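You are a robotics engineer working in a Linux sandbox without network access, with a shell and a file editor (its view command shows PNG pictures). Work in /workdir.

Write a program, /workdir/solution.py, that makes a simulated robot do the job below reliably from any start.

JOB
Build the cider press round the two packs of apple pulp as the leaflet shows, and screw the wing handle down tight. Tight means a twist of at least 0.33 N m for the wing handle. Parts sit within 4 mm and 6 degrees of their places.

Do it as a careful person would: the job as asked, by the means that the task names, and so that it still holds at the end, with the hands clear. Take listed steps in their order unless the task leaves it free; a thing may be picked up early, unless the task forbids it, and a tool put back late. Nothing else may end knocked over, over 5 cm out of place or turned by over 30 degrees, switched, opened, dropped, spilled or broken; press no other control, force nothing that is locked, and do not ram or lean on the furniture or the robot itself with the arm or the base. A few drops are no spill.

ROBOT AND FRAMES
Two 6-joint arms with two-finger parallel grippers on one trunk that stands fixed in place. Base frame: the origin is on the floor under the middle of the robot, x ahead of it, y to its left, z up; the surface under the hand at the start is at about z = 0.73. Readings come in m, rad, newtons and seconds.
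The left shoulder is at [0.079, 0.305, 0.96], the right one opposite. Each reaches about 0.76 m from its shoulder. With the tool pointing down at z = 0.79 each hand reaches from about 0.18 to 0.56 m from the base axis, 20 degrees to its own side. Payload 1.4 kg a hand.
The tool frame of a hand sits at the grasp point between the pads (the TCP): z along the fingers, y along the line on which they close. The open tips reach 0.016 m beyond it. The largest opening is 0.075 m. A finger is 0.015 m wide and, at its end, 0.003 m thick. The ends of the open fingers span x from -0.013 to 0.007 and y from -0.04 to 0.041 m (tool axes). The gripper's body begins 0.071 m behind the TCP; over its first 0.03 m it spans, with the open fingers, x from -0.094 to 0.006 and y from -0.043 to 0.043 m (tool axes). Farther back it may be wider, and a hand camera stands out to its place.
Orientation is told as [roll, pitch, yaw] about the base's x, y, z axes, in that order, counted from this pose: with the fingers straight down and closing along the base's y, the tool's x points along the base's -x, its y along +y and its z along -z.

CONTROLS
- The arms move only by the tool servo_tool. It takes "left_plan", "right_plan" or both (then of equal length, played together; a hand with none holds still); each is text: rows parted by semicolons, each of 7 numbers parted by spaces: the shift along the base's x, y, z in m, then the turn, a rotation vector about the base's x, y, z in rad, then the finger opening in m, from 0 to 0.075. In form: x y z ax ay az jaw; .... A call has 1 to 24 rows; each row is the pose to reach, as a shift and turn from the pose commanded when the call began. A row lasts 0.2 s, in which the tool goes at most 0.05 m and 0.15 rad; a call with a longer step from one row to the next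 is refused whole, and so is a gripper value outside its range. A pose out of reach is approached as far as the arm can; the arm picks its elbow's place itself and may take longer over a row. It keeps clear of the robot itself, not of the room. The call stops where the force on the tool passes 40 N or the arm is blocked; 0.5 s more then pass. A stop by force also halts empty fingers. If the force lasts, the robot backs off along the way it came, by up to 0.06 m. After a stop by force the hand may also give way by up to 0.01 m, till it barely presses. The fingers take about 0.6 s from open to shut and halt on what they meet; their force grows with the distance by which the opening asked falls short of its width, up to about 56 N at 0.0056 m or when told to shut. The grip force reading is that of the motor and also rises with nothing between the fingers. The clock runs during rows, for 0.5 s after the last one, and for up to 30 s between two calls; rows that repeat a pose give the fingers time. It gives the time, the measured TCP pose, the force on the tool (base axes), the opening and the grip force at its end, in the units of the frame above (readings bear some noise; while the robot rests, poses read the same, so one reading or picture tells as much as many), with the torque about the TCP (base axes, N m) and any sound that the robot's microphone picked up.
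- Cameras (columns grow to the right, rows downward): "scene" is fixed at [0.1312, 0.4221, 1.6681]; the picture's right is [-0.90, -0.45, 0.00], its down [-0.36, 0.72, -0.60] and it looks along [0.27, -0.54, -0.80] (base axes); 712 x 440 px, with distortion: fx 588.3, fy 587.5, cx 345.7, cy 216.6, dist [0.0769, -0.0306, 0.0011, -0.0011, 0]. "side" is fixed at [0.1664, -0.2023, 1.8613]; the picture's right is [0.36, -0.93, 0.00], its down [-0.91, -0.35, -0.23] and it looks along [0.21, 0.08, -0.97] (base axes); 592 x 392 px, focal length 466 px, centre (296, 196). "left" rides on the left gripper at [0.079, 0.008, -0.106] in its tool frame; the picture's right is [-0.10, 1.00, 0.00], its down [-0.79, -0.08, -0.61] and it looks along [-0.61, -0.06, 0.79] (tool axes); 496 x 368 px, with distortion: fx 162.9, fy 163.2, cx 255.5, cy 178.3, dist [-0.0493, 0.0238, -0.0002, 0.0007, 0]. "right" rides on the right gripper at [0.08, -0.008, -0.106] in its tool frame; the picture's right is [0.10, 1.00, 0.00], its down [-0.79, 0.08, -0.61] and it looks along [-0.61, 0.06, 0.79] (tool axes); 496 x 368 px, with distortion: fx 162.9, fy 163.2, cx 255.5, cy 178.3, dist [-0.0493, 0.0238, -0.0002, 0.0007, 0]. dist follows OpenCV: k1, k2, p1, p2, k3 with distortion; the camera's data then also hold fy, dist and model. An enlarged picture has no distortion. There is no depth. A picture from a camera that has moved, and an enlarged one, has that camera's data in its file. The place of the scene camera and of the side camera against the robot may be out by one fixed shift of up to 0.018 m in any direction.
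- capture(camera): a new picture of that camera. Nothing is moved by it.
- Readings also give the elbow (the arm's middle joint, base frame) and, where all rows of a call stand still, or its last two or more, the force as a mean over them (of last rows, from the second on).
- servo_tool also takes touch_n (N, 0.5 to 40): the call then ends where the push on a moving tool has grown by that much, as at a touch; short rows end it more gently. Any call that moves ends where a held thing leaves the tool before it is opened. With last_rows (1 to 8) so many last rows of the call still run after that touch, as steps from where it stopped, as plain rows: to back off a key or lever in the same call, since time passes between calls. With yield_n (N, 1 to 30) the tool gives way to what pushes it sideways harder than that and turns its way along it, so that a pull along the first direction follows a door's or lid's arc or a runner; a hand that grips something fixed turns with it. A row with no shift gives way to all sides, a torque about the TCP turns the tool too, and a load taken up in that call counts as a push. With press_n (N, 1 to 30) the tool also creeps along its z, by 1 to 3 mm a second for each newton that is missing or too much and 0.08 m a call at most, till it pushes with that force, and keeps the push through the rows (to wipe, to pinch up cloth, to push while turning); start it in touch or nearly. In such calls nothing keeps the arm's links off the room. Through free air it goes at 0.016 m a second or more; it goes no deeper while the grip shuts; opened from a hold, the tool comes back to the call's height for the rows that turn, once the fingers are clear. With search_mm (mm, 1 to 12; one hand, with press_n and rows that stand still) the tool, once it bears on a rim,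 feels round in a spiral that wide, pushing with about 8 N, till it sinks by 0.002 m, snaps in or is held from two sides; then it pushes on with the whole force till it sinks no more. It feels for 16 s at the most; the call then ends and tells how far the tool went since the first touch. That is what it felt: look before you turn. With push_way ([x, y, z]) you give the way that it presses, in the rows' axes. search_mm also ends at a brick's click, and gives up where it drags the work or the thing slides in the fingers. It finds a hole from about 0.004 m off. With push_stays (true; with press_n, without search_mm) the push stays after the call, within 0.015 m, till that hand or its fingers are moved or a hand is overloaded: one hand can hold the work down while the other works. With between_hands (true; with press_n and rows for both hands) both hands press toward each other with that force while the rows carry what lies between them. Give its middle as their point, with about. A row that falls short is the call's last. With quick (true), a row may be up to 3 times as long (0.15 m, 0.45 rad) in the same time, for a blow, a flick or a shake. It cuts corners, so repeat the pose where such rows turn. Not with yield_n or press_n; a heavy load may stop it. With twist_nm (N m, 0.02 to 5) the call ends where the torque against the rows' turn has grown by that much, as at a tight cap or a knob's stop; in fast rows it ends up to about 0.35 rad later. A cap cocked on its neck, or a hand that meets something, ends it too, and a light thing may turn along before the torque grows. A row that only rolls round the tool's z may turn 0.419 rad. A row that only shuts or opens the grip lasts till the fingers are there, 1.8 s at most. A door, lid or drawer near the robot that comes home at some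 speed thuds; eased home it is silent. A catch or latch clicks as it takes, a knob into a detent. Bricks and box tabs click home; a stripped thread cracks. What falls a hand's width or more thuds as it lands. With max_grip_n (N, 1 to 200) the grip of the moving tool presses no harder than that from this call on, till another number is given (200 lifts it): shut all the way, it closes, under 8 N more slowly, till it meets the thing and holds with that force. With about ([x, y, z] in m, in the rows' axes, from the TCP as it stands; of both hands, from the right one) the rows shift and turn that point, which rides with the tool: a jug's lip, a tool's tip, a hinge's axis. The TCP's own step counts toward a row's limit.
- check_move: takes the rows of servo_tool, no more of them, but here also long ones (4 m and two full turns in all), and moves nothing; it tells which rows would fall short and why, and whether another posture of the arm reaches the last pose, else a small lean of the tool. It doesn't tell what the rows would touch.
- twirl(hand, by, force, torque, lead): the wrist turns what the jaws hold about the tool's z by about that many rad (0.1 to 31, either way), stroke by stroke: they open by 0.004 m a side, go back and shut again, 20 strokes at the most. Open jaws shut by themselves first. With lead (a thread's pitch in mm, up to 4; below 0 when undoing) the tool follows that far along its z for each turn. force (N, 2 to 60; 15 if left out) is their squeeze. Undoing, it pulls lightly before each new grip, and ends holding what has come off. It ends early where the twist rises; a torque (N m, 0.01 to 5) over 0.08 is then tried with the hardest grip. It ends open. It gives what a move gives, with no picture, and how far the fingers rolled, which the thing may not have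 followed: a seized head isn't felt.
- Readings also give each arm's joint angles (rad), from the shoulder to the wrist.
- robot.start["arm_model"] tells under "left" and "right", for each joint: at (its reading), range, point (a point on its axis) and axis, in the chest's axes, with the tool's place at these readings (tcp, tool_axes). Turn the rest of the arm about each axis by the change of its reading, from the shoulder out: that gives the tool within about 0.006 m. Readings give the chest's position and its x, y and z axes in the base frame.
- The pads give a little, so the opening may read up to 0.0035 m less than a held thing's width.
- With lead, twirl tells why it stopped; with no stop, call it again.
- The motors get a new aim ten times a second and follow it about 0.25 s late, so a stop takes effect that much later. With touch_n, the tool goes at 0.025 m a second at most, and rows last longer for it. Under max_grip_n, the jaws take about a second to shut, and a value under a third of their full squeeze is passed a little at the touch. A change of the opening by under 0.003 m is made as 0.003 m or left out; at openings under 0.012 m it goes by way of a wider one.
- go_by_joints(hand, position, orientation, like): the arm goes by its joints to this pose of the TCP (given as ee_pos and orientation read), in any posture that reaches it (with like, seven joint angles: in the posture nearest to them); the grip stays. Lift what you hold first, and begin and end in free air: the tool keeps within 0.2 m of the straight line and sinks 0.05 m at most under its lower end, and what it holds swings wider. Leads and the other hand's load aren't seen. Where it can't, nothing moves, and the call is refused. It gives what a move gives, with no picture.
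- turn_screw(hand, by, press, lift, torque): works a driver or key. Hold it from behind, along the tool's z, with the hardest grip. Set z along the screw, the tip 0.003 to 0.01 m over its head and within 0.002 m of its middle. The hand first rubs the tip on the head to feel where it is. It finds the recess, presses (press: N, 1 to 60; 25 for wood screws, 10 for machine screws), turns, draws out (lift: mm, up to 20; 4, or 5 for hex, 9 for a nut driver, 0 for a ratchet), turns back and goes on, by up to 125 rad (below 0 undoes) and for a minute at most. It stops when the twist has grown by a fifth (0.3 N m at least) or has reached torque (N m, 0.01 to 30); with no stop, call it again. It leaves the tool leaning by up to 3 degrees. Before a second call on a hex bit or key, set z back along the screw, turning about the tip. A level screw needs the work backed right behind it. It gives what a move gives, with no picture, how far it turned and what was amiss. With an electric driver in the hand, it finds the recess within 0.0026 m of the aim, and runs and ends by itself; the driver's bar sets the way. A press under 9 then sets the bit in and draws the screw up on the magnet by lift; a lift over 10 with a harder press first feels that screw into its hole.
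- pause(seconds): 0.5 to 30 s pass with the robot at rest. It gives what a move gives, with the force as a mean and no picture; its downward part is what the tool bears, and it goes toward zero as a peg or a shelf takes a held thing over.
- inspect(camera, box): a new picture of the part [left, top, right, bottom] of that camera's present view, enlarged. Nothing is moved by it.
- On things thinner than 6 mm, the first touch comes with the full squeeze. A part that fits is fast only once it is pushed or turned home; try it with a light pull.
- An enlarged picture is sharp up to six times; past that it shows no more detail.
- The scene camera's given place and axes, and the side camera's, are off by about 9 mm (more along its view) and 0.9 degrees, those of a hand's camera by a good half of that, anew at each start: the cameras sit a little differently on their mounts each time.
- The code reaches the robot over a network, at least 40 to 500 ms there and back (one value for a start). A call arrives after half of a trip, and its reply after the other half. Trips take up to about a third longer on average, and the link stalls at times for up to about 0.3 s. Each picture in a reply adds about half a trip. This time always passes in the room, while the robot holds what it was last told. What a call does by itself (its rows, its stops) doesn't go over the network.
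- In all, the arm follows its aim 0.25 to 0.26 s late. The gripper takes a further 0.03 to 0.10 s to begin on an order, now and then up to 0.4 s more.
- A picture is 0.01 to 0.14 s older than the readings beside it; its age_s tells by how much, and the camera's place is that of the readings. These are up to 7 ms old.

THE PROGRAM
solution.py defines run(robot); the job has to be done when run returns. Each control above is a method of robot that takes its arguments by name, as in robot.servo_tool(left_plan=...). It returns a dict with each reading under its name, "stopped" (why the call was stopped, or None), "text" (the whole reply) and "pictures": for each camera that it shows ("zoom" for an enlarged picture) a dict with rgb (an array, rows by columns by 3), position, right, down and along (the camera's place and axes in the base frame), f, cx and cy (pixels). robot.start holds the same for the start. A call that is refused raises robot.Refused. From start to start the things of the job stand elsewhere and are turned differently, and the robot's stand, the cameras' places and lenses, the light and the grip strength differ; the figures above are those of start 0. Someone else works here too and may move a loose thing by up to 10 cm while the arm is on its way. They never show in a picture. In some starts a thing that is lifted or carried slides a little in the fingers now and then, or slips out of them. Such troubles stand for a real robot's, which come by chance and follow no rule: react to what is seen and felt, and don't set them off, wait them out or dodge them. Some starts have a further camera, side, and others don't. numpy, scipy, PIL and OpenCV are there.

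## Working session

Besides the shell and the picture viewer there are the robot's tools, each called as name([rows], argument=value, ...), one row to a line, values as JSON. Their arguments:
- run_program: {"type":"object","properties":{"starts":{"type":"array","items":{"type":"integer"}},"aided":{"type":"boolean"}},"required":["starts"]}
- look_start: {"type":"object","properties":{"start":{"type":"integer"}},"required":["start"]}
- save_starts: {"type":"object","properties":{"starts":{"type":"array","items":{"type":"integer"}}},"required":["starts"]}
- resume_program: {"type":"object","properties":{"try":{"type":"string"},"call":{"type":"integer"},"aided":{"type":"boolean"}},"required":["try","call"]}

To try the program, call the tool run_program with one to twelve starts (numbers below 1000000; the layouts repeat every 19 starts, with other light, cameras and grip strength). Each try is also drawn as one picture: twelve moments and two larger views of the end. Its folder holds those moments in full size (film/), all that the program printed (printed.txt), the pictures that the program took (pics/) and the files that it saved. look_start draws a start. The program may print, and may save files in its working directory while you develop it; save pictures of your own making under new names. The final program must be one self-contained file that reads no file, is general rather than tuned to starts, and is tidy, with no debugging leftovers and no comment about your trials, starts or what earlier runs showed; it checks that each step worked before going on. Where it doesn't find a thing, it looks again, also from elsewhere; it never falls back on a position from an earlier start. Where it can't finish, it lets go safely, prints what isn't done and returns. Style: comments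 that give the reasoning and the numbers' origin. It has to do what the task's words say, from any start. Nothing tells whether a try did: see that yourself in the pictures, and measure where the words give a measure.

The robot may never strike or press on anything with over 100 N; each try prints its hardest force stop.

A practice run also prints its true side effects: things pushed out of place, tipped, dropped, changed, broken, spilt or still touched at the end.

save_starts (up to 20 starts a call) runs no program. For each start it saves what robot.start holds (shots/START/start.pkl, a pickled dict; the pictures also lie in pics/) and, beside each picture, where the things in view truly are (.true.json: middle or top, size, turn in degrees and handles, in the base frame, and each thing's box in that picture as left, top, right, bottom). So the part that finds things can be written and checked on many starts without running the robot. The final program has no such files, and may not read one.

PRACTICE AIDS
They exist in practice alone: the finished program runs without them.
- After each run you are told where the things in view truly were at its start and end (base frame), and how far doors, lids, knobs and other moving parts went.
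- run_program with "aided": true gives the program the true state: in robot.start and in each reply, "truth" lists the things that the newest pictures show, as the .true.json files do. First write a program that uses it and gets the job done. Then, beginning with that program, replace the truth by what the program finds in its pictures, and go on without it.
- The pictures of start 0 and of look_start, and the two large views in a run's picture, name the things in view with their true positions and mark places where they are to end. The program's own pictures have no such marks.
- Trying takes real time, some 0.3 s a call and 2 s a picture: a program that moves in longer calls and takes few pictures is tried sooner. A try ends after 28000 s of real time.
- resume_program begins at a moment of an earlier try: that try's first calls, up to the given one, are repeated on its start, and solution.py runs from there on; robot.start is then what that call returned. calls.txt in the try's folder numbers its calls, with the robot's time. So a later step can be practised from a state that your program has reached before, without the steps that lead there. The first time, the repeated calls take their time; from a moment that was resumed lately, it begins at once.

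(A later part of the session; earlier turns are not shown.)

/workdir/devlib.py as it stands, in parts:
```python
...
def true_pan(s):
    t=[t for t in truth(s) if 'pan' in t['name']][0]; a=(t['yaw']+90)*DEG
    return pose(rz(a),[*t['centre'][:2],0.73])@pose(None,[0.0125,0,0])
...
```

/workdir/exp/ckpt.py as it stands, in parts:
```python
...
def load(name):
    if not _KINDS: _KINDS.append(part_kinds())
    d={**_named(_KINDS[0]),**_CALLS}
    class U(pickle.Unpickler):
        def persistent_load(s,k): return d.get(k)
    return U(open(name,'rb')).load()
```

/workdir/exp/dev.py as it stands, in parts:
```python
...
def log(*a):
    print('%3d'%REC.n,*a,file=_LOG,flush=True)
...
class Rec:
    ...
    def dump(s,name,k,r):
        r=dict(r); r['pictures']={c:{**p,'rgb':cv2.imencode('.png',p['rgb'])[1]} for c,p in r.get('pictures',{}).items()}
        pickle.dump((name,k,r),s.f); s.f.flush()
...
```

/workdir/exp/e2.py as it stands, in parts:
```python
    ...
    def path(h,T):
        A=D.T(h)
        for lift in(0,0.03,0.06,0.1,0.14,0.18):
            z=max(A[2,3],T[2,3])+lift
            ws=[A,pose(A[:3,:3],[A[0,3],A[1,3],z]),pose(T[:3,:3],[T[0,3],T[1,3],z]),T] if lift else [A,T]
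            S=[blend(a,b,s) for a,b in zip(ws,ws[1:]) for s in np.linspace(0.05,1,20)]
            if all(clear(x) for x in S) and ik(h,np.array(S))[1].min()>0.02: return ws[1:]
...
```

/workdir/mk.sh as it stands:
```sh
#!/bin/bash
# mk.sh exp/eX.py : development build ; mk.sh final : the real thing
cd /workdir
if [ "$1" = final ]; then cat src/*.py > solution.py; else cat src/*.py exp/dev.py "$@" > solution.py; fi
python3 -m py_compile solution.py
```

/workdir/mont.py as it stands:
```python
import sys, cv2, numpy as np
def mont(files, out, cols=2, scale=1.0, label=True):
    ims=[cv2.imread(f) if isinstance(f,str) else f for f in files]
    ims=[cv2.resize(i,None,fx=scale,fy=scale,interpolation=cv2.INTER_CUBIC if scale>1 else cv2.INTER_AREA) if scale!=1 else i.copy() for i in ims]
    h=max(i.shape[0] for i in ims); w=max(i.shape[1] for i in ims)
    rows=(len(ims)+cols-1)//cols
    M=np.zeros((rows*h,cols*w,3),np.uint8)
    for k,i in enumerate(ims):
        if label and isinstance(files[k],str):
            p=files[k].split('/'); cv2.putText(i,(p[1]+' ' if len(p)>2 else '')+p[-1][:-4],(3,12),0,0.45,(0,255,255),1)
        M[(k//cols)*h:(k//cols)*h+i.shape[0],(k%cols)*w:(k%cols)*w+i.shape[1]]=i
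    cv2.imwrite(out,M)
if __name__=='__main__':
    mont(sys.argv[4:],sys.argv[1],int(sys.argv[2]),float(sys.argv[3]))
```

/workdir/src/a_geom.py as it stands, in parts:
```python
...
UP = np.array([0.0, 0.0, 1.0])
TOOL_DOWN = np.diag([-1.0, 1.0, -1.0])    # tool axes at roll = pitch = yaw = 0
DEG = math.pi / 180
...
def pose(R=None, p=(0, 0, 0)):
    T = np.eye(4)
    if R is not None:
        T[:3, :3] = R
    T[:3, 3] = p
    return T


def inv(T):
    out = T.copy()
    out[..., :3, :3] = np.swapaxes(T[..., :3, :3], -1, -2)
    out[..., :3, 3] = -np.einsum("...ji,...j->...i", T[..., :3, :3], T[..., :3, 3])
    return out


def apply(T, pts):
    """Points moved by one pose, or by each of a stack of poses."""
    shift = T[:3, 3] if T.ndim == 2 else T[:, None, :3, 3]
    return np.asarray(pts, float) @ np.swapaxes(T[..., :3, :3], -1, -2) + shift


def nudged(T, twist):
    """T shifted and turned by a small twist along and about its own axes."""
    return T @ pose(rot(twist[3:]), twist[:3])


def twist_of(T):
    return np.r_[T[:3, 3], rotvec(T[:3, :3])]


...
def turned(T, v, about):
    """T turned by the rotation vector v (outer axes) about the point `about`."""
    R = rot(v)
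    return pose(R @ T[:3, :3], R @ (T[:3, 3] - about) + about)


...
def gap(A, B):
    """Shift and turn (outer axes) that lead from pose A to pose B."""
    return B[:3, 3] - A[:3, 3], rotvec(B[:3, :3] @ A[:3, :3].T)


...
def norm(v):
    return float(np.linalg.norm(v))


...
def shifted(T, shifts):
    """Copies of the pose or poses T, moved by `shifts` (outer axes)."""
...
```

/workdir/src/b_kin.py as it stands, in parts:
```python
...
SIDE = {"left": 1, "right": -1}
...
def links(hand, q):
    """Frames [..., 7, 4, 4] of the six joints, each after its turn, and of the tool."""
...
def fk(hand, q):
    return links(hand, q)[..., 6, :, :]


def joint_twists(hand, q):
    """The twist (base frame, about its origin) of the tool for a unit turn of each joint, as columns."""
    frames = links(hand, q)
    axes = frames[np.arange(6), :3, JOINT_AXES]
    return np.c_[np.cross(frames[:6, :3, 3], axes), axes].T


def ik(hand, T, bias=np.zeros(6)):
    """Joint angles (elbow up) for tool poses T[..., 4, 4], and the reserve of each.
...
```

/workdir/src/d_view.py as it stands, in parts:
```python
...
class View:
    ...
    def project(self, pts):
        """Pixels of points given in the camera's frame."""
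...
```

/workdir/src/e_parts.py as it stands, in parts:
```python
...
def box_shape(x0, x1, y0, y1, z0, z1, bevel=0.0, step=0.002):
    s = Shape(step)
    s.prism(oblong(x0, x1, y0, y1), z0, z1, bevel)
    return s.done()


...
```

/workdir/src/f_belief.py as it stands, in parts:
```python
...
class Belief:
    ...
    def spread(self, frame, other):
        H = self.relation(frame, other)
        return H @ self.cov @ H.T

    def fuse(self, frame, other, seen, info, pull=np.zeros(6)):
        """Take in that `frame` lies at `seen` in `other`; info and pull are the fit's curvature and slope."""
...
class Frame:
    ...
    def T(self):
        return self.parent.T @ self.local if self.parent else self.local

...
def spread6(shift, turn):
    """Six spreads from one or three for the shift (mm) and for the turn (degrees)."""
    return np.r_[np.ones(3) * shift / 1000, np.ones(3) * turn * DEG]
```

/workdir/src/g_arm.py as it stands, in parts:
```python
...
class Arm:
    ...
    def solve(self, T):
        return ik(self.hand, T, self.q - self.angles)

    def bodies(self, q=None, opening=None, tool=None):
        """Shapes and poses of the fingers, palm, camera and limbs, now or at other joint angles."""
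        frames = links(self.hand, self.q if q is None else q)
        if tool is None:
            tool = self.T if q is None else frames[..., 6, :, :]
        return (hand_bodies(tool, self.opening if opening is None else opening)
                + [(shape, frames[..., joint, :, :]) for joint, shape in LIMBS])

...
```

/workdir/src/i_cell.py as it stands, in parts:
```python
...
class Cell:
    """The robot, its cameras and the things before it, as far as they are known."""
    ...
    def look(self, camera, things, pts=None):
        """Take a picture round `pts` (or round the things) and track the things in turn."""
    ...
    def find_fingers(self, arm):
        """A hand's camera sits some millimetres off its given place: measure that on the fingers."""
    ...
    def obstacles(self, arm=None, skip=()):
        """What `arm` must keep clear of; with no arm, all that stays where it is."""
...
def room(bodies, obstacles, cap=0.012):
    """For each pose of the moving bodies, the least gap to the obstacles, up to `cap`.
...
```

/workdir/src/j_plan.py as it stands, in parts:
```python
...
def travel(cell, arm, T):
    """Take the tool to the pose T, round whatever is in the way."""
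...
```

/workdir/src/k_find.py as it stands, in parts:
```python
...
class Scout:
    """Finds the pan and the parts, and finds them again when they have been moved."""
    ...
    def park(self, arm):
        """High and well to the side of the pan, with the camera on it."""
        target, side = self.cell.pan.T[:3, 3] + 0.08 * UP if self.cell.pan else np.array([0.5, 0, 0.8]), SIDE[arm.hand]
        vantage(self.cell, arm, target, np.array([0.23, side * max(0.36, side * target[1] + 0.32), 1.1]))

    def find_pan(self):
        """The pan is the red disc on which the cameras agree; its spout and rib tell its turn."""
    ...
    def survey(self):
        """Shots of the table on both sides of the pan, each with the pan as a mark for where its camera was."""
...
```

run_program(starts=[0,4,11])

```text
start 0: the program ran to its end; ended at 51 s after 42 calls; force stops 0; side effects: none; picture: runs/009_start0/film.png
truly, at the start (base frame, m): press pan middle [0.519, -0.228, 0.838], turned -84.0 degrees; oak stave middle [0.621, 0.115, 0.796], turned -93.0 degrees; oak stave middle [0.616, 0.026, 0.796], turned -93.0 degrees; oak stave middle [0.566, 0.118, 0.796], turned -93.0 degrees; oak stave middle [0.561, 0.028, 0.796], turned -93.0 degrees; oak stave middle [0.511, 0.121, 0.796], turned -93.0 degrees; oak stave middle [0.506, 0.031, 0.796], turned -93.0 degrees; oak stave middle [0.456, 0.124, 0.796], turned -93.0 degrees; oak stave middle [0.451, 0.034, 0.796], turned -93.0 degrees; pack of apple pulp middle [0.314, 0.134, 0.751], turned 141.0 degrees; half round plate middle [0.463, -0.452, 0.757], turned -90.0 degrees; pack of apple pulp middle [0.309, -0.078, 0.75], turned 132.0 degrees; half round plate middle [0.462, -0.564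, 0.757], turned -90.0 degrees; basket hoop middle [0.576, -0.478, 0.759], turned -90.0 degrees; bridge block middle [0.593, -0.591, 0.751], turned -90.0 degrees; thrust collar middle [0.351, -0.62, 0.743], turned -43.0 degrees
truly, at the end (base frame, m): press pan middle [0.519, -0.228, 0.838], turned -84.0 degrees; oak stave middle [0.621, 0.115, 0.796], turned -93.0 degrees; oak stave middle [0.616, 0.026, 0.796], turned -93.0 degrees; oak stave middle [0.566, 0.118, 0.796], turned -93.0 degrees; oak stave middle [0.561, 0.028, 0.796], turned -93.0 degrees; oak stave middle [0.511, 0.121, 0.796], turned -93.0 degrees; oak stave middle [0.506, 0.031, 0.796], turned -93.0 degrees; oak stave middle [0.456, 0.124, 0.796], turned -93.0 degrees; oak stave middle [0.451, 0.034, 0.796], turned -93.0 degrees; pack of apple pulp middle [0.314, 0.134, 0.751], turned 141.0 degrees; half round plate middle [0.463, -0.452, 0.757], turned -90.0 degrees; pack of apple pulp middle [0.309, -0.078, 0.75], turned 132.0 degrees; half round plate middle [0.462, -0.564, 0.757], turned -90.0 degrees; basket hoop middle [0.576, -0.478, 0.759], turned -90.0 degrees; bridge block middle [0.593, -0.591, 0.751], turned -90.0 degrees; thrust collar middle [0.351, -0.62, 0.743], turned -43.0 degrees
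pan off [-15.  -11.7  -0. ] -1.14 10

start 4: the program ran to its end; ended at 45 s after 43 calls; force stops 0; side effects: none; picture: runs/009_start4/film.png
truly, at the start (base frame, m): press pan middle [0.524, 0.025, 0.838], turned -83.0 degrees; oak stave middle [0.621, 0.383, 0.796], turned -87.0 degrees; oak stave middle [0.625, 0.293, 0.796], turned -87.0 degrees; oak stave middle [0.566, 0.381, 0.796], turned -87.0 degrees; oak stave middle [0.57, 0.291, 0.796], turned -87.0 degrees; oak stave middle [0.511, 0.378, 0.796], turned -87.0 degrees; oak stave middle [0.515, 0.288, 0.796], turned -87.0 degrees; oak stave middle [0.456, 0.376, 0.796], turned -87.0 degrees; oak stave middle [0.46, 0.286, 0.796], turned -87.0 degrees; pack of apple pulp middle [0.38, 0.398, 0.786], turned -140.0 degrees; half round plate middle [0.45, -0.197, 0.757], turned -90.0 degrees; pack of apple pulp middle [0.297, 0.293, 0.75], turned -117.0 degrees; half round plate middle [0.449, -0.309, 0.757], turned -90.0 degrees; basket hoop middle [0.563, -0.223, 0.759], turned -90.0 degrees; bridge block middle [0.58, -0.336, 0.751], turned -90.0 degrees; thrust collar middle [0.34, -0.343, 0.745], turned -164.0 degrees
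truly, at the end (base frame, m): press pan middle [0.524, 0.025, 0.838], turned -83.0 degrees; oak stave middle [0.621, 0.383, 0.796], turned -87.0 degrees; oak stave middle [0.625, 0.293, 0.796], turned -87.0 degrees; oak stave middle [0.566, 0.381, 0.796], turned -87.0 degrees; oak stave middle [0.57, 0.291, 0.796], turned -87.0 degrees; oak stave middle [0.511, 0.378, 0.796], turned -87.0 degrees; oak stave middle [0.515, 0.288, 0.796], turned -87.0 degrees; oak stave middle [0.456, 0.376, 0.796], turned -87.0 degrees; oak stave middle [0.46, 0.286, 0.796], turned -87.0 degrees; pack of apple pulp middle [0.38, 0.398, 0.786], turned -140.0 degrees; half round plate middle [0.45, -0.197, 0.757], turned -90.0 degrees; pack of apple pulp middle [0.297, 0.293, 0.75], turned -117.0 degrees; half round plate middle [0.449, -0.309, 0.757], turned -90.0 degrees; basket hoop middle [0.563, -0.223, 0.759], turned -90.0 degrees; bridge block middle [0.58, -0.336, 0.751], turned -90.0 degrees; thrust collar middle [0.34, -0.343, 0.745], turned -164.0 degrees
pan off [-8.8 -8.9  0. ] -1.03 10

start 11: the program ran to its end; ended at 50 s after 44 calls; force stops 0; side effects: none; picture: runs/009_start11/film.png
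truly, at the start (base frame, m): press pan middle [0.532, -0.026, 0.838], turned -82.0 degrees; oak stave middle [0.623, 0.345, 0.796], turned -88.0 degrees; oak stave middle [0.627, 0.255, 0.796], turned -88.0 degrees; oak stave middle [0.568, 0.342, 0.796], turned -88.0 degrees; oak stave middle [0.572, 0.253, 0.796], turned -88.0 degrees; oak stave middle [0.513, 0.34, 0.796], turned -88.0 degrees; oak stave middle [0.517, 0.25, 0.796], turned -88.0 degrees; oak stave middle [0.458, 0.338, 0.796], turned -88.0 degrees; oak stave middle [0.462, 0.248, 0.796], turned -88.0 degrees; pack of apple pulp middle [0.367, 0.344, 0.786], turned 176.0 degrees; half round plate middle [0.461, -0.225, 0.757], turned -91.0 degrees; pack of apple pulp middle [0.38, 0.192, 0.786], turned -15.0 degrees; half round plate middle [0.46, -0.337, 0.757], turned -91.0 degrees; basket hoop middle [0.575, -0.252, 0.759], turned -91.0 degrees; bridge block middle [0.59, -0.365, 0.751], turned -91.0 degrees; thrust collar middle [0.397, -0.401, 0.744], turned -81.0 degrees
truly, at the end (base frame, m): press pan middle [0.532, -0.026, 0.838], turned -82.0 degrees; oak stave middle [0.623, 0.345, 0.796], turned -88.0 degrees; oak stave middle [0.627, 0.255, 0.796], turned -88.0 degrees; oak stave middle [0.568, 0.342, 0.796], turned -88.0 degrees; oak stave middle [0.572, 0.253, 0.796], turned -88.0 degrees; oak stave middle [0.513, 0.34, 0.796], turned -88.0 degrees; oak stave middle [0.517, 0.25, 0.796], turned -88.0 degrees; oak stave middle [0.458, 0.338, 0.796], turned -88.0 degrees; oak stave middle [0.462, 0.248, 0.796], turned -88.0 degrees; pack of apple pulp middle [0.367, 0.344, 0.786], turned 176.0 degrees; half round plate middle [0.461, -0.225, 0.757], turned -91.0 degrees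; pack of apple pulp middle [0.38, 0.192, 0.786], turned -15.0 degrees; half round plate middle [0.46, -0.337, 0.757], turned -91.0 degrees; basket hoop middle [0.575, -0.252, 0.759], turned -91.0 degrees; bridge block middle [0.59, -0.365, 0.751], turned -91.0 degrees; thrust collar middle [0.397, -0.401, 0.744], turned -81.0 degrees
pan off [  4.  -10.2  -0.1] -1.44 10
```

```bash
cd /workdir && cat runs/009_start0/log.txt runs/009_start11/log.txt; python3 mont.py /tmp/m.jpg 4 0.62 runs/009_start0/ov/*.jpg
```

```text
  2 fingers True
  4 fingers True
 12   see 9 scene pan q0.72 n190 s6 [  5.9 -12.4   7.2] [-0.79 -0.44  7.  ] 
 12   see 10 right pan q0.71 n189 s3 [1.9 1.9 5.3] [ 0.14 -1.87  0.27] 
 12   see 11 left pan q0.61 n189 s4 [11.7 -8.3  5.6] [-1.11  0.63  0.82] 
 12   see 12 side pan q0.76 n167 s1 [-3.  -6.1 -1.8] [-0.15  0.07 -0.59] 
 12 pan True
 18   see 18 left pan q0.66 n171 s4 [1.  0.7 7.5] [-0.48 -0.09 -0.22] 
 21   see 21 left pan q0.65 n174 s2 [2.8 0.4 1.8] [ 0.04 -0.31  0.1 ] 
 24   see 24 left pan q0.68 n178 s5 [-0.9 -0.   2.9] [-0.13 -0.03 -0.02] 
 27   see 27 left pan q0.64 n189 s2 [0.5 0.3 0.4] [-0.07  0.15  0.15] 
 30   see 30 right pan q0.69 n184 s7 [-4.5 -4.4 -3.5] [-0.43  0.16 -0.07] 
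 33   see 33 right pan q0.72 n179 s2 [-0.8  1.5 -0.6] [-0.08  0.05  0.23] 
 36   see 36 right pan q0.77 n102 s6 [-0.8  2.2 -2.7] [-0.02  0.17 -0.  ] 
 39   see 39 right pan q0.73 n186 s2 [-0.2  2.  -1.2] [ 0.2  -0.06 -0.  ] 
 41   see 41 right pan q0.71 n186 s1 [ 0.3 -0.1  0.8] [ 0.08 -0.12 -0.11] 
  2 fingers True
  4 fingers True
 12   see 9 scene pan q0.75 n184 s5 [ 2.5 17.9 -7.9] [-0.05 -0.58  7.59] 
 12   see 10 right pan q0.62 n189 s8 [-6.6 19.4  4.7] [ 1.75  1.24 -0.85] 
 12   see 11 left pan q0.67 n189 s4 [  0.6 -11.1   4.1] [-0.62  0.28  0.29] 
 12   see 12 side pan q0.75 n191 s2 [ 5.5 -3.2 -2.2] [-0.03 -0.47  0.5 ] 
 12 pan True
 18   see 18 left pan q0.68 n165 s2 [-2.7  3.8  0.8] [ 0.04  0.17 -0.17] 
 21   see 21 left pan q0.70 n189 s2 [2.6 0.8 1.8] [ 0.02 -0.23  0.18] 
 24   see 24 left pan q0.73 n80 s2 [-0.5  0.6  0.1] [-0.1   0.05  0.17] 
 27   see 27 left pan q0.73 n187 s5 [-0.3 -2.   2.2] [-0.43 -0.02 -0.1 ] 
 29   see 29 left pan q0.69 n186 s3 [2.2 0.3 0.8] [-0.07 -0.03  0.21] 
 32   see 32 right pan q0.65 n187 s5 [-0.4 -1.8 -4.9] [ 0.02 -0.11  0.09] 
 35   see 35 right pan q0.66 n188 s0 [-0.3 -0.1  0.1] [ 0.08 -0.06 -0.05] 
 38   see 38 right pan q0.70 n70 s1 [-0.9  0.3 -0.7] [ 0.17  0.14 -0.1 ] 
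 41   see 41 right pan q0.70 n184 s1 [-0.3  0.7  0. ] [ 0.15 -0.17 -0.08] 
 43   see 43 right pan q0.63 n186 s2 [ 0.2 -0.5  0.8] [0.1  0.03 0.04] 
```

View /tmp/m.jpg

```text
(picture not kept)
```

```bash
cd /workdir && cat > /tmp/t2.py <<'E'
import sys; sys.path.insert(0,'/workdir')
from devlib import *
for s in (0,4,11):
    c,shots=load(f'runs/009_start{s}/survey.pkl'); st=pickle.load(open(f'shots/{s}/start.pkl','rb'))
    print(s,'pan sd',np.sqrt(np.diag(c.belief.spread(c.pan,None)))*[1000,1000,1000,57,57,57])
    def show():
      for h,a in c.arms.items():
        cam=c.cameras[h]; T=pose(Rotation.from_euler('xyz',st[h+'_orientation']).as_matrix()@TOOL_DOWN,st[h+'_ee_pos']); g=inv(T)@cam.lens.given
        print('  ',h,'off',np.round(a.errors[:6]/DEG,1),'sag',np.round(a.errors[6:12],3),'mount',np.round(twist_of(inv(g)@cam.local)*[1000,1000,1000,57,57,57],1))
      for n in ('scene','side'):
        cam=c.cameras[n]; d,r=gap(cam.lens.given,cam.T); print('  ',n,np.round(d*1000,1),np.round(r/DEG,2))
    show()
    info=np.diag(spread6(0.7,0.4)**-2); H=c.belief.spread(c.pan,None); m=twist_of(inv(c.pan.T)@true_pan(s)); print('  chi2',m@np.linalg.inv(H+np.linalg.inv(info))@m)
    c.belief.fuse(c.pan,None,true_pan(s),info); show()
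E
python3 /tmp/t2.py
```

```text
0 pan sd [0.9242 1.3627 0.4839 0.0451 0.0472 0.1696]
   left off [-1.2  0.2 -0.8  1.7 -0.3 -1.7] sag [ 0.     0.022  0.003  0.032 -0.036  0.004] mount [3.4 1.3 4.6 0.4 0.2 0.1]
   right off [-0.7 -0.1  0.3  3.9 -2.6 -2.7] sag [0.    0.016 0.005 0.022 0.021 0.001] mount [ 0.9  1.4  4.   0.  -0.4  0.1]
   scene [7.6 2.2 4.9] [ 0.88  0.49 -2.05]
   side [-1.8  0.9  1.4] [ 0.1   0.18 -0.52]
  chi2 200.89008508682176
   left off [-0.  -0.2 -0.4  1.5 -0.2 -1.8] sag [ 0.     0.026  0.005  0.034 -0.03   0.004] mount [3.3 1.2 4.3 0.4 0.2 0.1]
   right off [ 0.6  2.4 -2.   3.9 -2.6 -2.9] sag [ 0.    -0.033  0.035 -0.023 -0.124 -0.005] mount [ 1.   1.3  5.5  0.2 -0.4  0.1]
   scene [3.9 4.8 4.8] [ 0.94  0.39 -1.04]
   side [4.5 3.5 0.4] [0.16 0.04 0.5 ]
4 pan sd [0.9057 1.3555 0.4818 0.0453 0.0468 0.1668]
   left off [-1.2 -0.6 -0.3  0.9  0.6 -0.9] sag [0.    0.036 0.021 0.076 0.02  0.005] mount [-1.1 -2.8 -2.3  0.7 -0.3 -0.2]
   right off [-2.2  0.1 -0.3  4.5  2.   0.6] sag [ 0.     0.02   0.024  0.057 -0.072 -0.   ] mount [-1.7  1.3  4.4  0.6  0.  -0.5]
   scene [ -5.9   5.9 -16.1] [ 0.42  0.7  -1.22]
   side [ 0.6  4.6 -9.7] [ 0.04  0.14 -1.34]
  chi2 92.09707325267577
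   left off [-0.3 -0.3 -0.4  0.7  0.6 -1. ] sag [0.    0.028 0.023 0.092 0.001 0.003] mount [-0.9 -2.8 -2.2  0.7 -0.4 -0.2]
   right off [-1.8  2.4 -2.6  4.5  2.   0.8] sag [ 0.    -0.011  0.041  0.104 -0.244 -0.009] mount [-2.   1.3  5.2  0.7  0.2 -0.5]
   scene [  3.3   9.5 -17.2] [ 0.47  0.59 -0.54]
   side [  4.6   5.6 -10.9] [ 0.09  0.02 -0.66]
11 pan sd [0.915  1.3737 0.4781 0.0452 0.0466 0.175 ]
   left off [-0.5 -0.4 -0.7 -1.7 -0.8 -0.8] sag [0.    0.032 0.007 0.074 0.011 0.003] mount [ -2.6   1.7 -10.    0.1   0.2   0.2]
   right off [-1.   0.1 -0.1  0.6 -0.4  2.1] sag [ 0.    -0.     0.008  0.01   0.047 -0.002] mount [ 1.4  0.3 -1.4 -0.4  0.3 -0.1]
   scene [ -4.5 -10.8   7.4] [-0.06  0.98 -0.8 ]
   side [5.1 9.5 7.4] [ 0.56  0.04 -0.58]
  chi2 58.28233809352743
   left off [ 0.1 -2.5  0.8 -1.7 -0.7 -0.6] sag [0.    0.074 0.009 0.016 0.101 0.01 ] mount [ -2.9   1.8 -11.1  -0.    0.3   0.2]
   right off [-0.2  0.7 -0.5  0.6 -0.4  2.1] sag [ 0.    -0.011  0.006  0.019  0.019 -0.004] mount [ 1.3  0.3 -1.2 -0.4  0.3 -0.1]
   scene [ 1.6 -3.4  6.9] [-0.    1.01  0.07]
   side [2.6 9.2 8. ] [0.62 0.09 0.31]
```

```bash
cd /workdir && cat > exp/e7.py <<'E'
def main(robot,s):
    c=Cell(robot); sc=Scout(c)
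    for arm in c.arms.values():
        arm.jaw=0.075; sc.park(arm); log('fingers',c.find_fingers(arm))
    sc.find_pan(); P=c.pan.T[:3,3].copy(); rng=np.random.default_rng(s); data=[]
    c.fixtures+=[(box_shape(-0.25,0.2,-0.5,0.55,0,0.125,step=0.03),pose(None,P)),(box_shape(0.12,0.3,-0.3,0.3,0,0.35,step=0.03),pose(None,P))]
    for h,arm in c.arms.items():
        cam=c.cameras[h]; n=0
        for _ in range(200000):
            if n>=28: break
            q=rng.uniform([-1.2,-1.2,-1.2,-2.9,-1.3,-1.9],[1.2,1.5,1.2,-0.2,1.3,1.9]); T=fk(h,q)
            if not(0.9<T[2,3]<1.35 and T[0,3]>0.2): continue
            X=inv(T@cam.local)@c.pan.T; px=cam.lens.project(apply(X,[0,0,0.04]))
            if not(60<px[0]<440 and 50<px[1]<170 and X[2,3]>0.15 and norm(X[:3,3])<0.6): continue
            if arm.solve(T)[1]<0.15 or np.abs(arm.solve(T)[0]-q).max()>1e-6 or room(arm.bodies(q[None],np.array([.075])),c.obstacles(arm),0.03)<0.03: continue
            try: travel(c,arm,T)
            except Trouble as e: log(e); continue
            arm.errors[12:]*=0; b=arm.slot.start+12; c.belief.cov[b:b+6,b:b+6]+=np.diag(spread6(3,0.4)**2)
            f=c.look(cam,[c.pan]).get(c.pan); n+=1
            if f and f.quality>0.45: data.append((h,arm.angles,arm.reading,f.pose,f.info,ik(h,arm.aim)[0]))
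        sc.park(arm)
    pickle.dump((data,{h:c.cameras[h].local for h in SIDE}),open('cal.pkl','wb')); print(len(data))
E
./mk.sh exp/e7.py && python3 fake.py 4 | tail -3
```

```text
AttributeError: 'NoneType' object has no attribute 'T'

1 s
```

run_program(starts=[4])

```text
start 4: the program ran to its end; ended at 187 s after 135 calls; force stops 0; side effects: none; picture: runs/010_start4/film.png
truly, at the start (base frame, m): press pan middle [0.524, 0.025, 0.838], turned -83.0 degrees; oak stave middle [0.621, 0.383, 0.796], turned -87.0 degrees; oak stave middle [0.625, 0.293, 0.796], turned -87.0 degrees; oak stave middle [0.566, 0.381, 0.796], turned -87.0 degrees; oak stave middle [0.57, 0.291, 0.796], turned -87.0 degrees; oak stave middle [0.511, 0.378, 0.796], turned -87.0 degrees; oak stave middle [0.515, 0.288, 0.796], turned -87.0 degrees; oak stave middle [0.456, 0.376, 0.796], turned -87.0 degrees; oak stave middle [0.46, 0.286, 0.796], turned -87.0 degrees; pack of apple pulp middle [0.38, 0.398, 0.786], turned -140.0 degrees; half round plate middle [0.45, -0.197, 0.757], turned -90.0 degrees; pack of apple pulp middle [0.297, 0.293, 0.75], turned -117.0 degrees; half round plate middle [0.449, -0.309, 0.757], turned -90.0 degrees; basket hoop middle [0.563, -0.223, 0.759], turned -90.0 degrees; bridge block middle [0.58, -0.336, 0.751], turned -90.0 degrees; thrust collar middle [0.34, -0.343, 0.745], turned -164.0 degrees
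truly, at the end (base frame, m): press pan middle [0.524, 0.025, 0.838], turned -83.0 degrees; oak stave middle [0.621, 0.383, 0.796], turned -87.0 degrees; oak stave middle [0.625, 0.293, 0.796], turned -87.0 degrees; oak stave middle [0.566, 0.381, 0.796], turned -87.0 degrees; oak stave middle [0.57, 0.291, 0.796], turned -87.0 degrees; oak stave middle [0.511, 0.378, 0.796], turned -87.0 degrees; oak stave middle [0.515, 0.288, 0.796], turned -87.0 degrees; oak stave middle [0.456, 0.376, 0.796], turned -87.0 degrees; oak stave middle [0.46, 0.286, 0.796], turned -87.0 degrees; pack of apple pulp middle [0.38, 0.398, 0.786], turned -140.0 degrees; half round plate middle [0.45, -0.197, 0.757], turned -90.0 degrees; pack of apple pulp middle [0.297, 0.293, 0.75], turned -117.0 degrees; half round plate middle [0.449, -0.309, 0.757], turned -90.0 degrees; basket hoop middle [0.563, -0.223, 0.759], turned -90.0 degrees; bridge block middle [0.58, -0.336, 0.751], turned -90.0 degrees; thrust collar middle [0.34, -0.343, 0.745], turned -164.0 degrees
56
```

```bash
cd /workdir && cat > /tmp/t3.py <<'E'
import sys; sys.path.insert(0,'/workdir')
from devlib import *
from scipy.optimize import least_squares
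s=int(sys.argv[2]) if len(sys.argv)>2 else 4
data,mounts=pickle.load(open(f'runs/{sys.argv[1]}_start{s}/cal.pkl','rb')); PAN=true_pan(s)
def levers(h,q): return joint_twists(h,q).T@np.r_[-UP,np.cross(apply(fk(h,q),[-.04,0,-.1]),-UP)]
blocks={'off':(6,.05),'sag':(6,.1),'base':(3,.02),'brot':(3,.02),'gain':(6,.03),'mount':(6,.01),'lag':(6,1),'tcp':(3,.02),'len':(4,.01)}
def model(h,P,d):
    _,a,reading,X,info,aim=d; g=lambda k: P.get(k,np.zeros(blocks[k][0]))
    res=inv(fk(h,a))@reading
    q=a+g('off')+g('sag')*levers(h,a)+g('gain')*a+g('lag')*(aim-a)
    F=links(h,q); T=F[6]@res
    T=shifted(T,g('len')[0]*F[1,:3,2]+g('len')[1]*F[2,:3,0]+g('len')[2]*F[3,:3,2]+g('len')[3]*F[2,:3,2])
    T=turned(T,g('brot'),np.array([.06,.3*SIDE[h],.96])); T=shifted(T,g('base'))
    return nudged(T@mounts[h],g('mount'))
def fit(h,names,show=True):
    D=[d for d in data if d[0]==h]; sz=np.cumsum([0]+[blocks[k][0] for k in names])
    un=lambda x:{k:x[a:b] for k,a,b in zip(names,sz,sz[1:])}
    def errs(P):
        out=[]
        for d in D:
            C=model(h,P,d); Ct=PAN@inv(d[3]); out.append(np.r_[gap(C@inv(mounts[h]),Ct@inv(mounts[h]))])
        return np.array(out)
    def f(x):
        P=un(x); return np.r_[(errs(P)/spread6(1,.15)).ravel(),np.concatenate([P[k]/blocks[k][1] for k in names])]
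    r=least_squares(f,np.zeros(sz[-1])); P=un(r.x); e=errs(P)
    print(h,names,'rms mm',np.round(e[:,:3].std(0)*1000,2),'deg',np.round(e[:,3:].std(0)/DEG,3),'cost %.0f'%r.cost)
    if show:
        for k in names: print('     ',k,np.round(P[k]/DEG,2) if k in('off','brot') else np.round(P[k]*1000,1))
for h in SIDE:
    for names in (['off','sag','mount'],['off','sag','mount','base'],['off','sag','mount','base','brot'],['off','sag','mount','base','gain'],['off','sag','mount','base','lag'],['off','sag','mount','len']): fit(h,names)
E
python3 /tmp/t3.py 010
```

```text
left ['off', 'sag', 'mount'] rms mm [0.6  1.19 0.94] deg [0.155 0.134 0.138] cost 82
      off [-0.08  0.33 -0.95  1.    0.6  -1.06]
      sag [  0.    3.   37.4  24.5  35.5 -60.4]
      mount [-0.1 -0.5  1.2  0.4 -1.   0.5]
left ['off', 'sag', 'mount', 'base'] rms mm [0.54 0.81 0.86] deg [0.144 0.11  0.135] cost 58
      off [-0.2  -0.31  0.13  0.82  0.64 -0.99]
      sag [  0.   14.    8.4  44.6  36.3 -41.2]
      mount [-0.1  0.3 -0.1  0.2 -0.9  0.3]
      base [ 3.3 -0.2 -0.1]
left ['off', 'sag', 'mount', 'base', 'brot'] rms mm [0.46 0.7  0.38] deg [0.092 0.084 0.118] cost 31
      off [-0.18 -0.02  0.32  0.81  0.43 -0.81]
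      sag [ -0.   13.4   1.6  52.8 124.8   2.7]
      mount [ 0.   0.1  0.   0.9 -0.7  0.2]
      base [ 4.   0.5 -0.3]
      brot [ 0.15 -0.53 -0.03]
left ['off', 'sag', 'mount', 'base', 'gain'] rms mm [0.51 0.84 0.81] deg [0.14  0.106 0.132] cost 55
      off [-0.17  0.05 -0.14  0.82  0.65 -0.99]
      sag [ -0.  -10.5  26.4  50.7  51.8 -13.1]
      mount [-0.1  0.2  0.1  0.4 -0.9  0.3]
      base [ 3.5 -0.2  0.1]
      gain [2.  7.4 0.7 0.2 1.1 0.1]
left ['off', 'sag', 'mount', 'base', 'lag'] rms mm [0.54 0.81 0.87] deg [0.141 0.115 0.129] cost 57
      off [-0.21 -0.32  0.14  0.8   0.64 -0.99]
      sag [  0.   14.2   8.   46.7  36.5 -50.7]
      mount [-0.1  0.3 -0.1  0.2 -0.9  0.3]
      base [ 3.3 -0.1 -0.1]
      lag [ -29.9  -32.4  -40.4  -44.2   -1.4 -142.7]
left ['off', 'sag', 'mount', 'len'] rms mm [0.66 1.16 0.8 ] deg [0.152 0.121 0.138] cost 75
      off [-0.08 -0.08 -0.02  0.57  0.59 -1.06]
      sag [  0.    9.7  25.9  29.   35.9 -49.2]
      mount [-0.1 -0.6  1.3  0.3 -1.   0.5]
      len [0.5 1.2 0.2 2. ]
right ['off', 'sag', 'mount'] rms mm [2.79 2.77 3.51] deg [0.336 0.431 0.271] cost 702
      off [-1.17  2.71 -0.5   3.23  1.37  0.62]
      sag [ -0.  -38.6 -38.5 198.1 -48.9 -85.3]
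      mount [-3.9 -7.3  5.  -3.5  5.9  4.5]
right ['off', 'sag', 'mount', 'base'] rms mm [1.58 1.44 3.09] deg [0.283 0.308 0.265] cost 359
      off [-0.71 -0.03  0.02  4.87  1.52  0.36]
      sag [  -0.    15.2  -21.4  107.3  -61.8 -133. ]
      mount [ 0.3 -0.1  0.8 -0.2  1.3 -0.1]
      base [14.9 -1.3 -5.6]
right ['off', 'sag', 'mount', 'base', 'brot'] rms mm [1.42 1.53 3.07] deg [0.189 0.292 0.207] cost 300
      off [-0.67  0.66  0.11  4.84  1.68  0.39]
      sag [  0.   17.6 -26.1 138.3 146.1 -66. ]
      mount [ 0.6 -0.8  1.7  4.2  1.2  0.1]
      base [15.1 -1.5 -5.9]
      brot [ 0.44 -0.98 -0.11]
right ['off', 'sag', 'mount', 'base', 'gain'] rms mm [1.33 1.39 3.02] deg [0.274 0.29  0.252] cost 328
      off [-0.67 -0.64 -0.08  5.33  1.57  0.18]
      sag [  -0.    57.3  -42.7  132.  -214.7  -37.6]
      mount [ 0.3  0.5  0.9 -0.1  0.7 -0.4]
      base [15.9 -1.8 -6.2]
      gain [ 0.3 -1.4  9.3  6.  -7.2  3.9]
right ['off', 'sag', 'mount', 'base', 'lag'] rms mm [1.52 1.41 3.04] deg [0.289 0.305 0.263] cost 352
      off [-0.69  0.02  0.34  4.92  1.51  0.31]
      sag [  -0.    12.5  -35.7   87.7  -56.6 -156.3]
      mount [ 0.2 -0.2  0.6 -0.3  1.  -0.2]
      base [14.9 -1.2 -5.4]
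      lag [-0.1  0.1  3.3  1.2 -0.5 -1.7]
right ['off', 'sag', 'mount', 'len'] rms mm [2.35 2.92 3.  ] deg [0.28  0.376 0.274] cost 587
      off [-1.11  0.49  0.35  3.3   1.38  0.54]
      sag [  -0.     4.5   33.7   84.6  -70.7 -118.8]
      mount [-2.7 -7.   4.5 -2.8  5.   3.6]
      len [-1.7  4.7 -1.9  9.5]
```

```bash
cd /workdir && cat > /tmp/t4.py <<'E'
import sys; sys.path.insert(0,'/workdir')
from devlib import *
data,mounts=pickle.load(open(f'runs/010_start4/cal.pkl','rb')); PAN=true_pan(4)
for h,a,reading,X,info,aim in data:
    if h!='right': continue
    T=PAN@inv(X)@inv(mounts[h]); d,r=gap(reading,T); q=ik(h,T)[0]
    print(np.round(a,2),'| d',np.round(d*1000,1),'dtool',np.round(d@T[:3,:3]*1000,1),'| dq',np.round((q-a)/DEG,1), np.round(np.sqrt(np.diag(np.linalg.inv(info)))[3:].max()/DEG,2))
E
python3 /tmp/t4.py
```

```text
[ 0.04 -0.    1.09 -2.57  0.91  1.15] | d [ 10.9  -4.  -22.9] dtool [21.4 13.2  5.1] | dq [-1.1  4.7 -2.8  2.9  1.6 -0.1] 0.12
[ 1.   -0.4   0.36 -1.03 -0.72  0.86] | d [ 10.4  -6.1 -19. ] dtool [11.6 10.5 16.2] | dq [-3.3  1.5  0.8  1.5  3.7  2.8] 0.08
[ 0.66 -0.63  0.92 -0.88 -0.38  1.46] | d [  4.3 -10.4 -16.9] dtool [ 6.6 10.  16.3] | dq [-4.9  3.2  0.2  0.1  3.7  4.3] 0.12
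[ 0.56 -0.74  0.69 -0.63  0.14 -1.36] | d [ -0.1  -8.7 -13.1] dtool [ -6.1 -12.8   6.8] | dq [-5.1  3.  -0.1  2.8  4.6  3.9] 0.07
[-0.24 -0.84  0.91 -0.61  0.23 -0.4 ] | d [ -2.2   6.1 -10.1] dtool [ 8.3 -0.   8.8] | dq [ 0.2  4.4  0.2  0.4  1.7 -0.7] 0.09
[ 0.61 -0.44  0.61 -0.81 -0.47 -0.3 ] | d [  0.5 -10.8 -13.4] dtool [10.  -8.  11.5] | dq [-3.6  3.  -0.8  2.   3.3  2.9] 0.09
[ 1.01  0.2   0.35 -1.25 -0.39  0.79] | d [ 10.2 -17.2 -18.6] dtool [21.7  3.7 16.1] | dq [-3.2  2.4 -1.2  3.7  2.6  2.6] 0.08
[ 0.31  0.52 -0.89 -0.6   0.14  1.  ] | d [  2.9  -6.3 -22.2] dtool [16.6  9.  13.6] | dq [ -1.3   7.  -10.9   9.5   2.    0.8] 0.1
[ 1.14 -0.18  0.25 -0.52 -0.83  0.88] | d [ 10.4 -12.9 -12.4] dtool [ 9.9  6.3 17. ] | dq [-3.6  0.8  1.2  0.6  2.2  4.4] 0.08
[ 1.11 -0.79  0.94 -0.94 -0.78  0.58] | d [ 10.  -12.  -16.2] dtool [15.2  4.7 16. ] | dq [-6.6  0.7  2.1 -1.9  5.4  6.9] 0.1
[-0.33  0.66 -0.66 -0.72  0.99  1.23] | d [  2.4   0.5 -11.7] dtool [9.7 2.  6.7] | dq [-0.2  6.1 -9.3  7.9  1.3 -0.8] 0.12
[-0.3  -0.86  0.98 -0.56  1.18  0.99] | d [ 3.1  2.5 -5.8] dtool [ 3.8 -2.4  5.3] | dq [ 0.4  3.5  0.8 -2.2  1.2 -2.6] 0.13
[-0.16 -0.81  0.92 -0.64  0.99  0.66] | d [ 1.4  0.9 -8. ] dtool [ 5.5 -3.3  5. ] | dq [-0.8  4.5  0.2  0.4  1.6  0.5] 0.12
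[-0.5  -0.53  0.88 -0.03  0.99  1.88] | d [6.  7.2 2.4] dtool [-6.6 -2.9  6.5] | dq [ 2.2  2.4 -0.3 -2.1  2.9 -4.9] 0.13
[-0.29 -0.99  1.04 -0.51  1.15  1.04] | d [ 2.7  3.1 -6.1] dtool [ 4.1 -1.5  5.9] | dq [ 0.7  2.6  1.5 -3.2  1.1 -3.3] 0.13
[-0.5  -0.65  0.96 -0.02  1.21  1.93] | d [7.8 6.1 2.7] dtool [-5.2 -4.9  7.3] | dq [  3.2  -0.1   0.3  -6.6   2.9 -10.3] 0.13
[-0.49 -0.72  0.98 -0.03  1.42  1.74] | d [7.7 6.1 4.1] dtool [-5.6 -3.5  8.4] | dq [  4.5 -11.6   3.9 -27.6   1.7 -39.6] 64665.24
[-0.48 -0.73  0.97 -0.05  1.42  1.72] | d [7.3 5.8 4.5] dtool [-5.9 -3.2  7.9] | dq [  4.1 -11.1   3.8 -26.3   1.7 -38.2] 856176.37
[-0.49 -0.72  0.98 -0.02  1.42  1.75] | d [7.3 5.6 5.4] dtool [-6.8 -3.1  7.6] | dq [  3.9 -11.    3.2 -25.5   1.9 -37.7] 63582.04
[-0.49 -0.72  0.98 -0.02  1.42  1.75] | d [7.1 5.5 5.3] dtool [-6.6 -3.1  7.4] | dq [  3.9 -10.5   3.  -24.6   1.9 -36.5] 2886132.5
[-0.43 -0.83  0.99 -0.24  1.42  1.47] | d [6.1 5.  2.1] dtool [-3.2 -3.1  6.8] | dq [  3.2  -7.6   4.2 -21.3   0.8 -29.3] 117238.67
[-0.46 -0.78  1.   -0.15  1.44  1.6 ] | d [7.7 4.3 3.3] dtool [-4.6 -4.5  6.9] | dq [  3.4 -12.1   5.3 -29.5   0.9 -40.6] 1614058.21
[-0.48 -0.74  1.01 -0.06  1.44  1.72] | d [7.9 4.6 4.7] dtool [-5.9 -4.3  7.2] | dq [  3.7 -14.1   4.8 -31.3   1.4 -44.9] 280456.99
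[-0.48 -0.74  1.01 -0.06  1.44  1.72] | d [7.7 4.7 4.7] dtool [-6.  -4.1  7.2] | dq [  3.7 -14.1   4.8 -31.1   1.4 -44.7] 2789015.63
[-0.45 -0.86  1.02 -0.24  1.45  1.45] | d [7.2 4.1 3. ] dtool [-4.1 -4.2  6.6] | dq [  3.3 -12.1   6.2 -30.    0.4 -40.2] 914206.21
[-0.28 -0.27  1.08 -1.62  1.12  0.01] | d [ 8.2  0.  -4.6] dtool [-2.8 -7.   5.7] | dq [-0.1  5.6 -2.3 -1.3  1.7 -2.8] 0.13
[-0.22 -0.74  1.45 -1.7   1.14  0.3 ] | d [  2.1   1.5 -16. ] dtool [13.8 -5.9  6.2] | dq [ 0.1 10.5 -0.1 -5.8  0.8 -1.3] 0.17
[-0.49 -0.15  1.11 -0.78  1.41  1.61] | d [  5.8   3.  -10.6] dtool [ 8.8 -5.9  6.6] | dq [ 1.3  4.   1.2 -9.6  1.5 -8.6] 0.2
```

```bash
cd /workdir && sed -n 36,90p runs/010_start4/log.txt | cut -c1-220; cat > /tmp/t5.py <<'E'
import sys; sys.path.insert(0,'/workdir')
from devlib import *
data,mounts=pickle.load(open(f'runs/010_start4/cal.pkl','rb')); PAN=true_pan(4)
for h,a,reading,X,info,aim in data:
    if np.abs(aim-a).max()>0.02: print(h,np.round(a,2),np.round(aim,2))
E
python3 /tmp/t5.py
```

```text
 78   see 78 right pan q0.67 n130 s3 [-4.6  1.8  1.1] [-0.27  0.18 -0.03] 
 80   see 80 right pan q0.73 n192 s4 [-0.6 -5.4 -5.1] [-1.09  0.36 -0.28] 
 82   see 82 right pan q0.65 n190 s2 [-1.4 -2.3 -1.1] [-0.53  0.18 -0.02] 
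 84   see 84 right pan q0.67 n188 s1 [-0.9  0.4 -2.6] [-0.21  0.16 -0.12] 
 86   see 86 right pan q0.70 n185 s2 [-2.6  4.6  0.5] [ 0.49 -0.02  0.04] 
 88   see 88 right pan q0.74 n168 s2 [ 5.5 -1.  -2.8] [ 0.01 -0.17 -0.17] 
 90   see 90 right pan q0.73 n190 s1 [-0.2  3.8  1.4] [ 0.52  0.12 -0.04] 
 92   see 92 right pan q0.67 n181 s2 [-0.7 -0.8  0.6] [ 0.11  0.3  -0.48] 
 94   see 94 right pan q0.66 n186 s1 [ 1.4 -1.2 -4.1] [-0.14 -0.38 -0.04] 
 96   see 96 right pan q0.61 n188 s1 [0.7 3.  3.3] [ 0.14 -0.01 -0.09] 
 98   see 98 right pan q0.63 n190 s1 [-1.1  1.5  1.4] [0.   0.06 0.01] 
100   see 100 right pan q0.60 n188 s1 [ 0.2 -0.5  0.5] [-0.06  0.15 -0.2 ] 
103   see 103 right pan q0.61 n190 s2 [-2.2  3.5 -1.5] [0.19 0.54 0.14] 
105   see 105 right pan q0.61 n180 s4 [-1.1 -3.5 -3.1] [ 0.21  0.61 -0.62] 
108   see 108 right pan q0.73 n4 s2 [ 2.6 -5.5 -1.9] [-0.26 -0.01 -0.33] 
110   see 110 right pan q0.75 n4 s0 [ 0.2 -0.5 -1.2] [-0.09  0.03 -0.01] 
112   see 112 right pan q0.74 n4 s2 [ 2.  -4.8 -3.1] [-0.25  0.09 -0.28] 
114   see 114 right pan q0.73 n4 s0 [ 0.2  0.1 -0.8] [-0.04  0.04  0.  ] 
117   see 117 right pan q0.74 n4 s1 [ 1.1 -2.4 -1.8] [-0.1   0.08 -0.15] 
120   see 120 right pan q0.58 n4 s0 [-0.4  0.3 -1.3] [-0.06  0.07  0.04] 
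122   see 122 right pan q0.64 n4 s1 [ 1.6 -3.2 -1.9] [-0.16  0.05 -0.2 ] 
124   see 124 right pan q0.59 n4 s0 [-0.2  0.5 -1.2] [0.   0.09 0.02] 
127   see 127 right pan q0.59 n4 s0 [-0.2 -0.7 -2.7] [-0.06  0.17 -0.04] 
130   see 130 right pan q0.61 n188 s11 [-10.3   2.3  -7.1] [-0.86  0.44  0.46] 
132   see 132 right pan q0.54 n188 s10 [ 3.8  1.  11.5] [-0.29 -1.08  0.19] 
134   see 134 right pan q0.46 n187 s19 [ 5.4 -3.8 12.4] [ 0.42  0.23 -1.1 ] 
left [-0.71  0.46 -0.32 -0.54 -0.01  1.55] [-0.71  0.47 -0.35 -0.53 -0.    1.55]
right [-0.24 -0.84  0.91 -0.61  0.23 -0.4 ] [-0.25 -0.83  0.92 -0.63  0.24 -0.39]
right [-0.33  0.66 -0.66 -0.72  0.99  1.23] [-0.33  0.65 -0.64 -0.72  1.    1.23]
right [-0.16 -0.81  0.92 -0.64  0.99  0.66] [ 0.7  -0.47  0.59 -1.07 -0.1  -1.13]
right [-0.5  -0.53  0.88 -0.03  0.99  1.88] [ 1.    0.46  0.33 -1.79 -0.82  1.49]
right [-0.29 -0.99  1.04 -0.51  1.15  1.04] [ 0.97 -0.52  0.87 -0.99 -0.34 -0.88]
right [-0.5  -0.65  0.96 -0.02  1.21  1.93] [ 0.26 -0.1  -0.15 -0.38  0.6  -0.27]
right [-0.49 -0.72  0.98 -0.03  1.42  1.74] [ 0.79 -0.68  1.1  -1.7  -0.24 -1.66]
right [-0.48 -0.73  0.97 -0.05  1.42  1.72] [-0.14  0.74 -0.43 -0.73  0.64  1.08]
right [-0.49 -0.72  0.98 -0.02  1.42  1.75] [-0.42 -0.1   0.83 -1.86  1.21  1.18]
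right [-0.49 -0.72  0.98 -0.02  1.42  1.75] [-0.08 -0.55  0.66 -0.76  1.05 -0.58]
right [-0.43 -0.83  0.99 -0.24  1.42  1.47] [ 1.11  0.34  0.12 -0.33 -0.68  1.19]
right [-0.46 -0.78  1.   -0.15  1.44  1.6 ] [ 0.29  0.31 -0.29 -0.75  0.62  1.63]
right [-0.48 -0.74  1.01 -0.06  1.44  1.72] [-0.27  0.46 -0.01 -0.86  1.11  1.45]
right [-0.48 -0.74  1.01 -0.06  1.44  1.72] [ 0.7  -0.03  0.29 -1.21  0.25  1.72]
right [-0.45 -0.86  1.02 -0.24  1.45  1.45] [ 1.22  0.14 -0.24 -0.35 -1.31  0.16]
right [-0.28 -0.27  1.08 -1.62  1.12  0.01] [-0.34  0.81 -0.55 -0.33  1.08 -0.87]
right [-0.22 -0.74  1.45 -1.7   1.14  0.3 ] [ 1.14 -0.15  0.73 -1.23 -0.48 -1.13]
right [-0.49 -0.15  1.11 -0.78  1.41  1.61] [-0.01  0.16  0.51 -1.31  1.21 -0.07]
```

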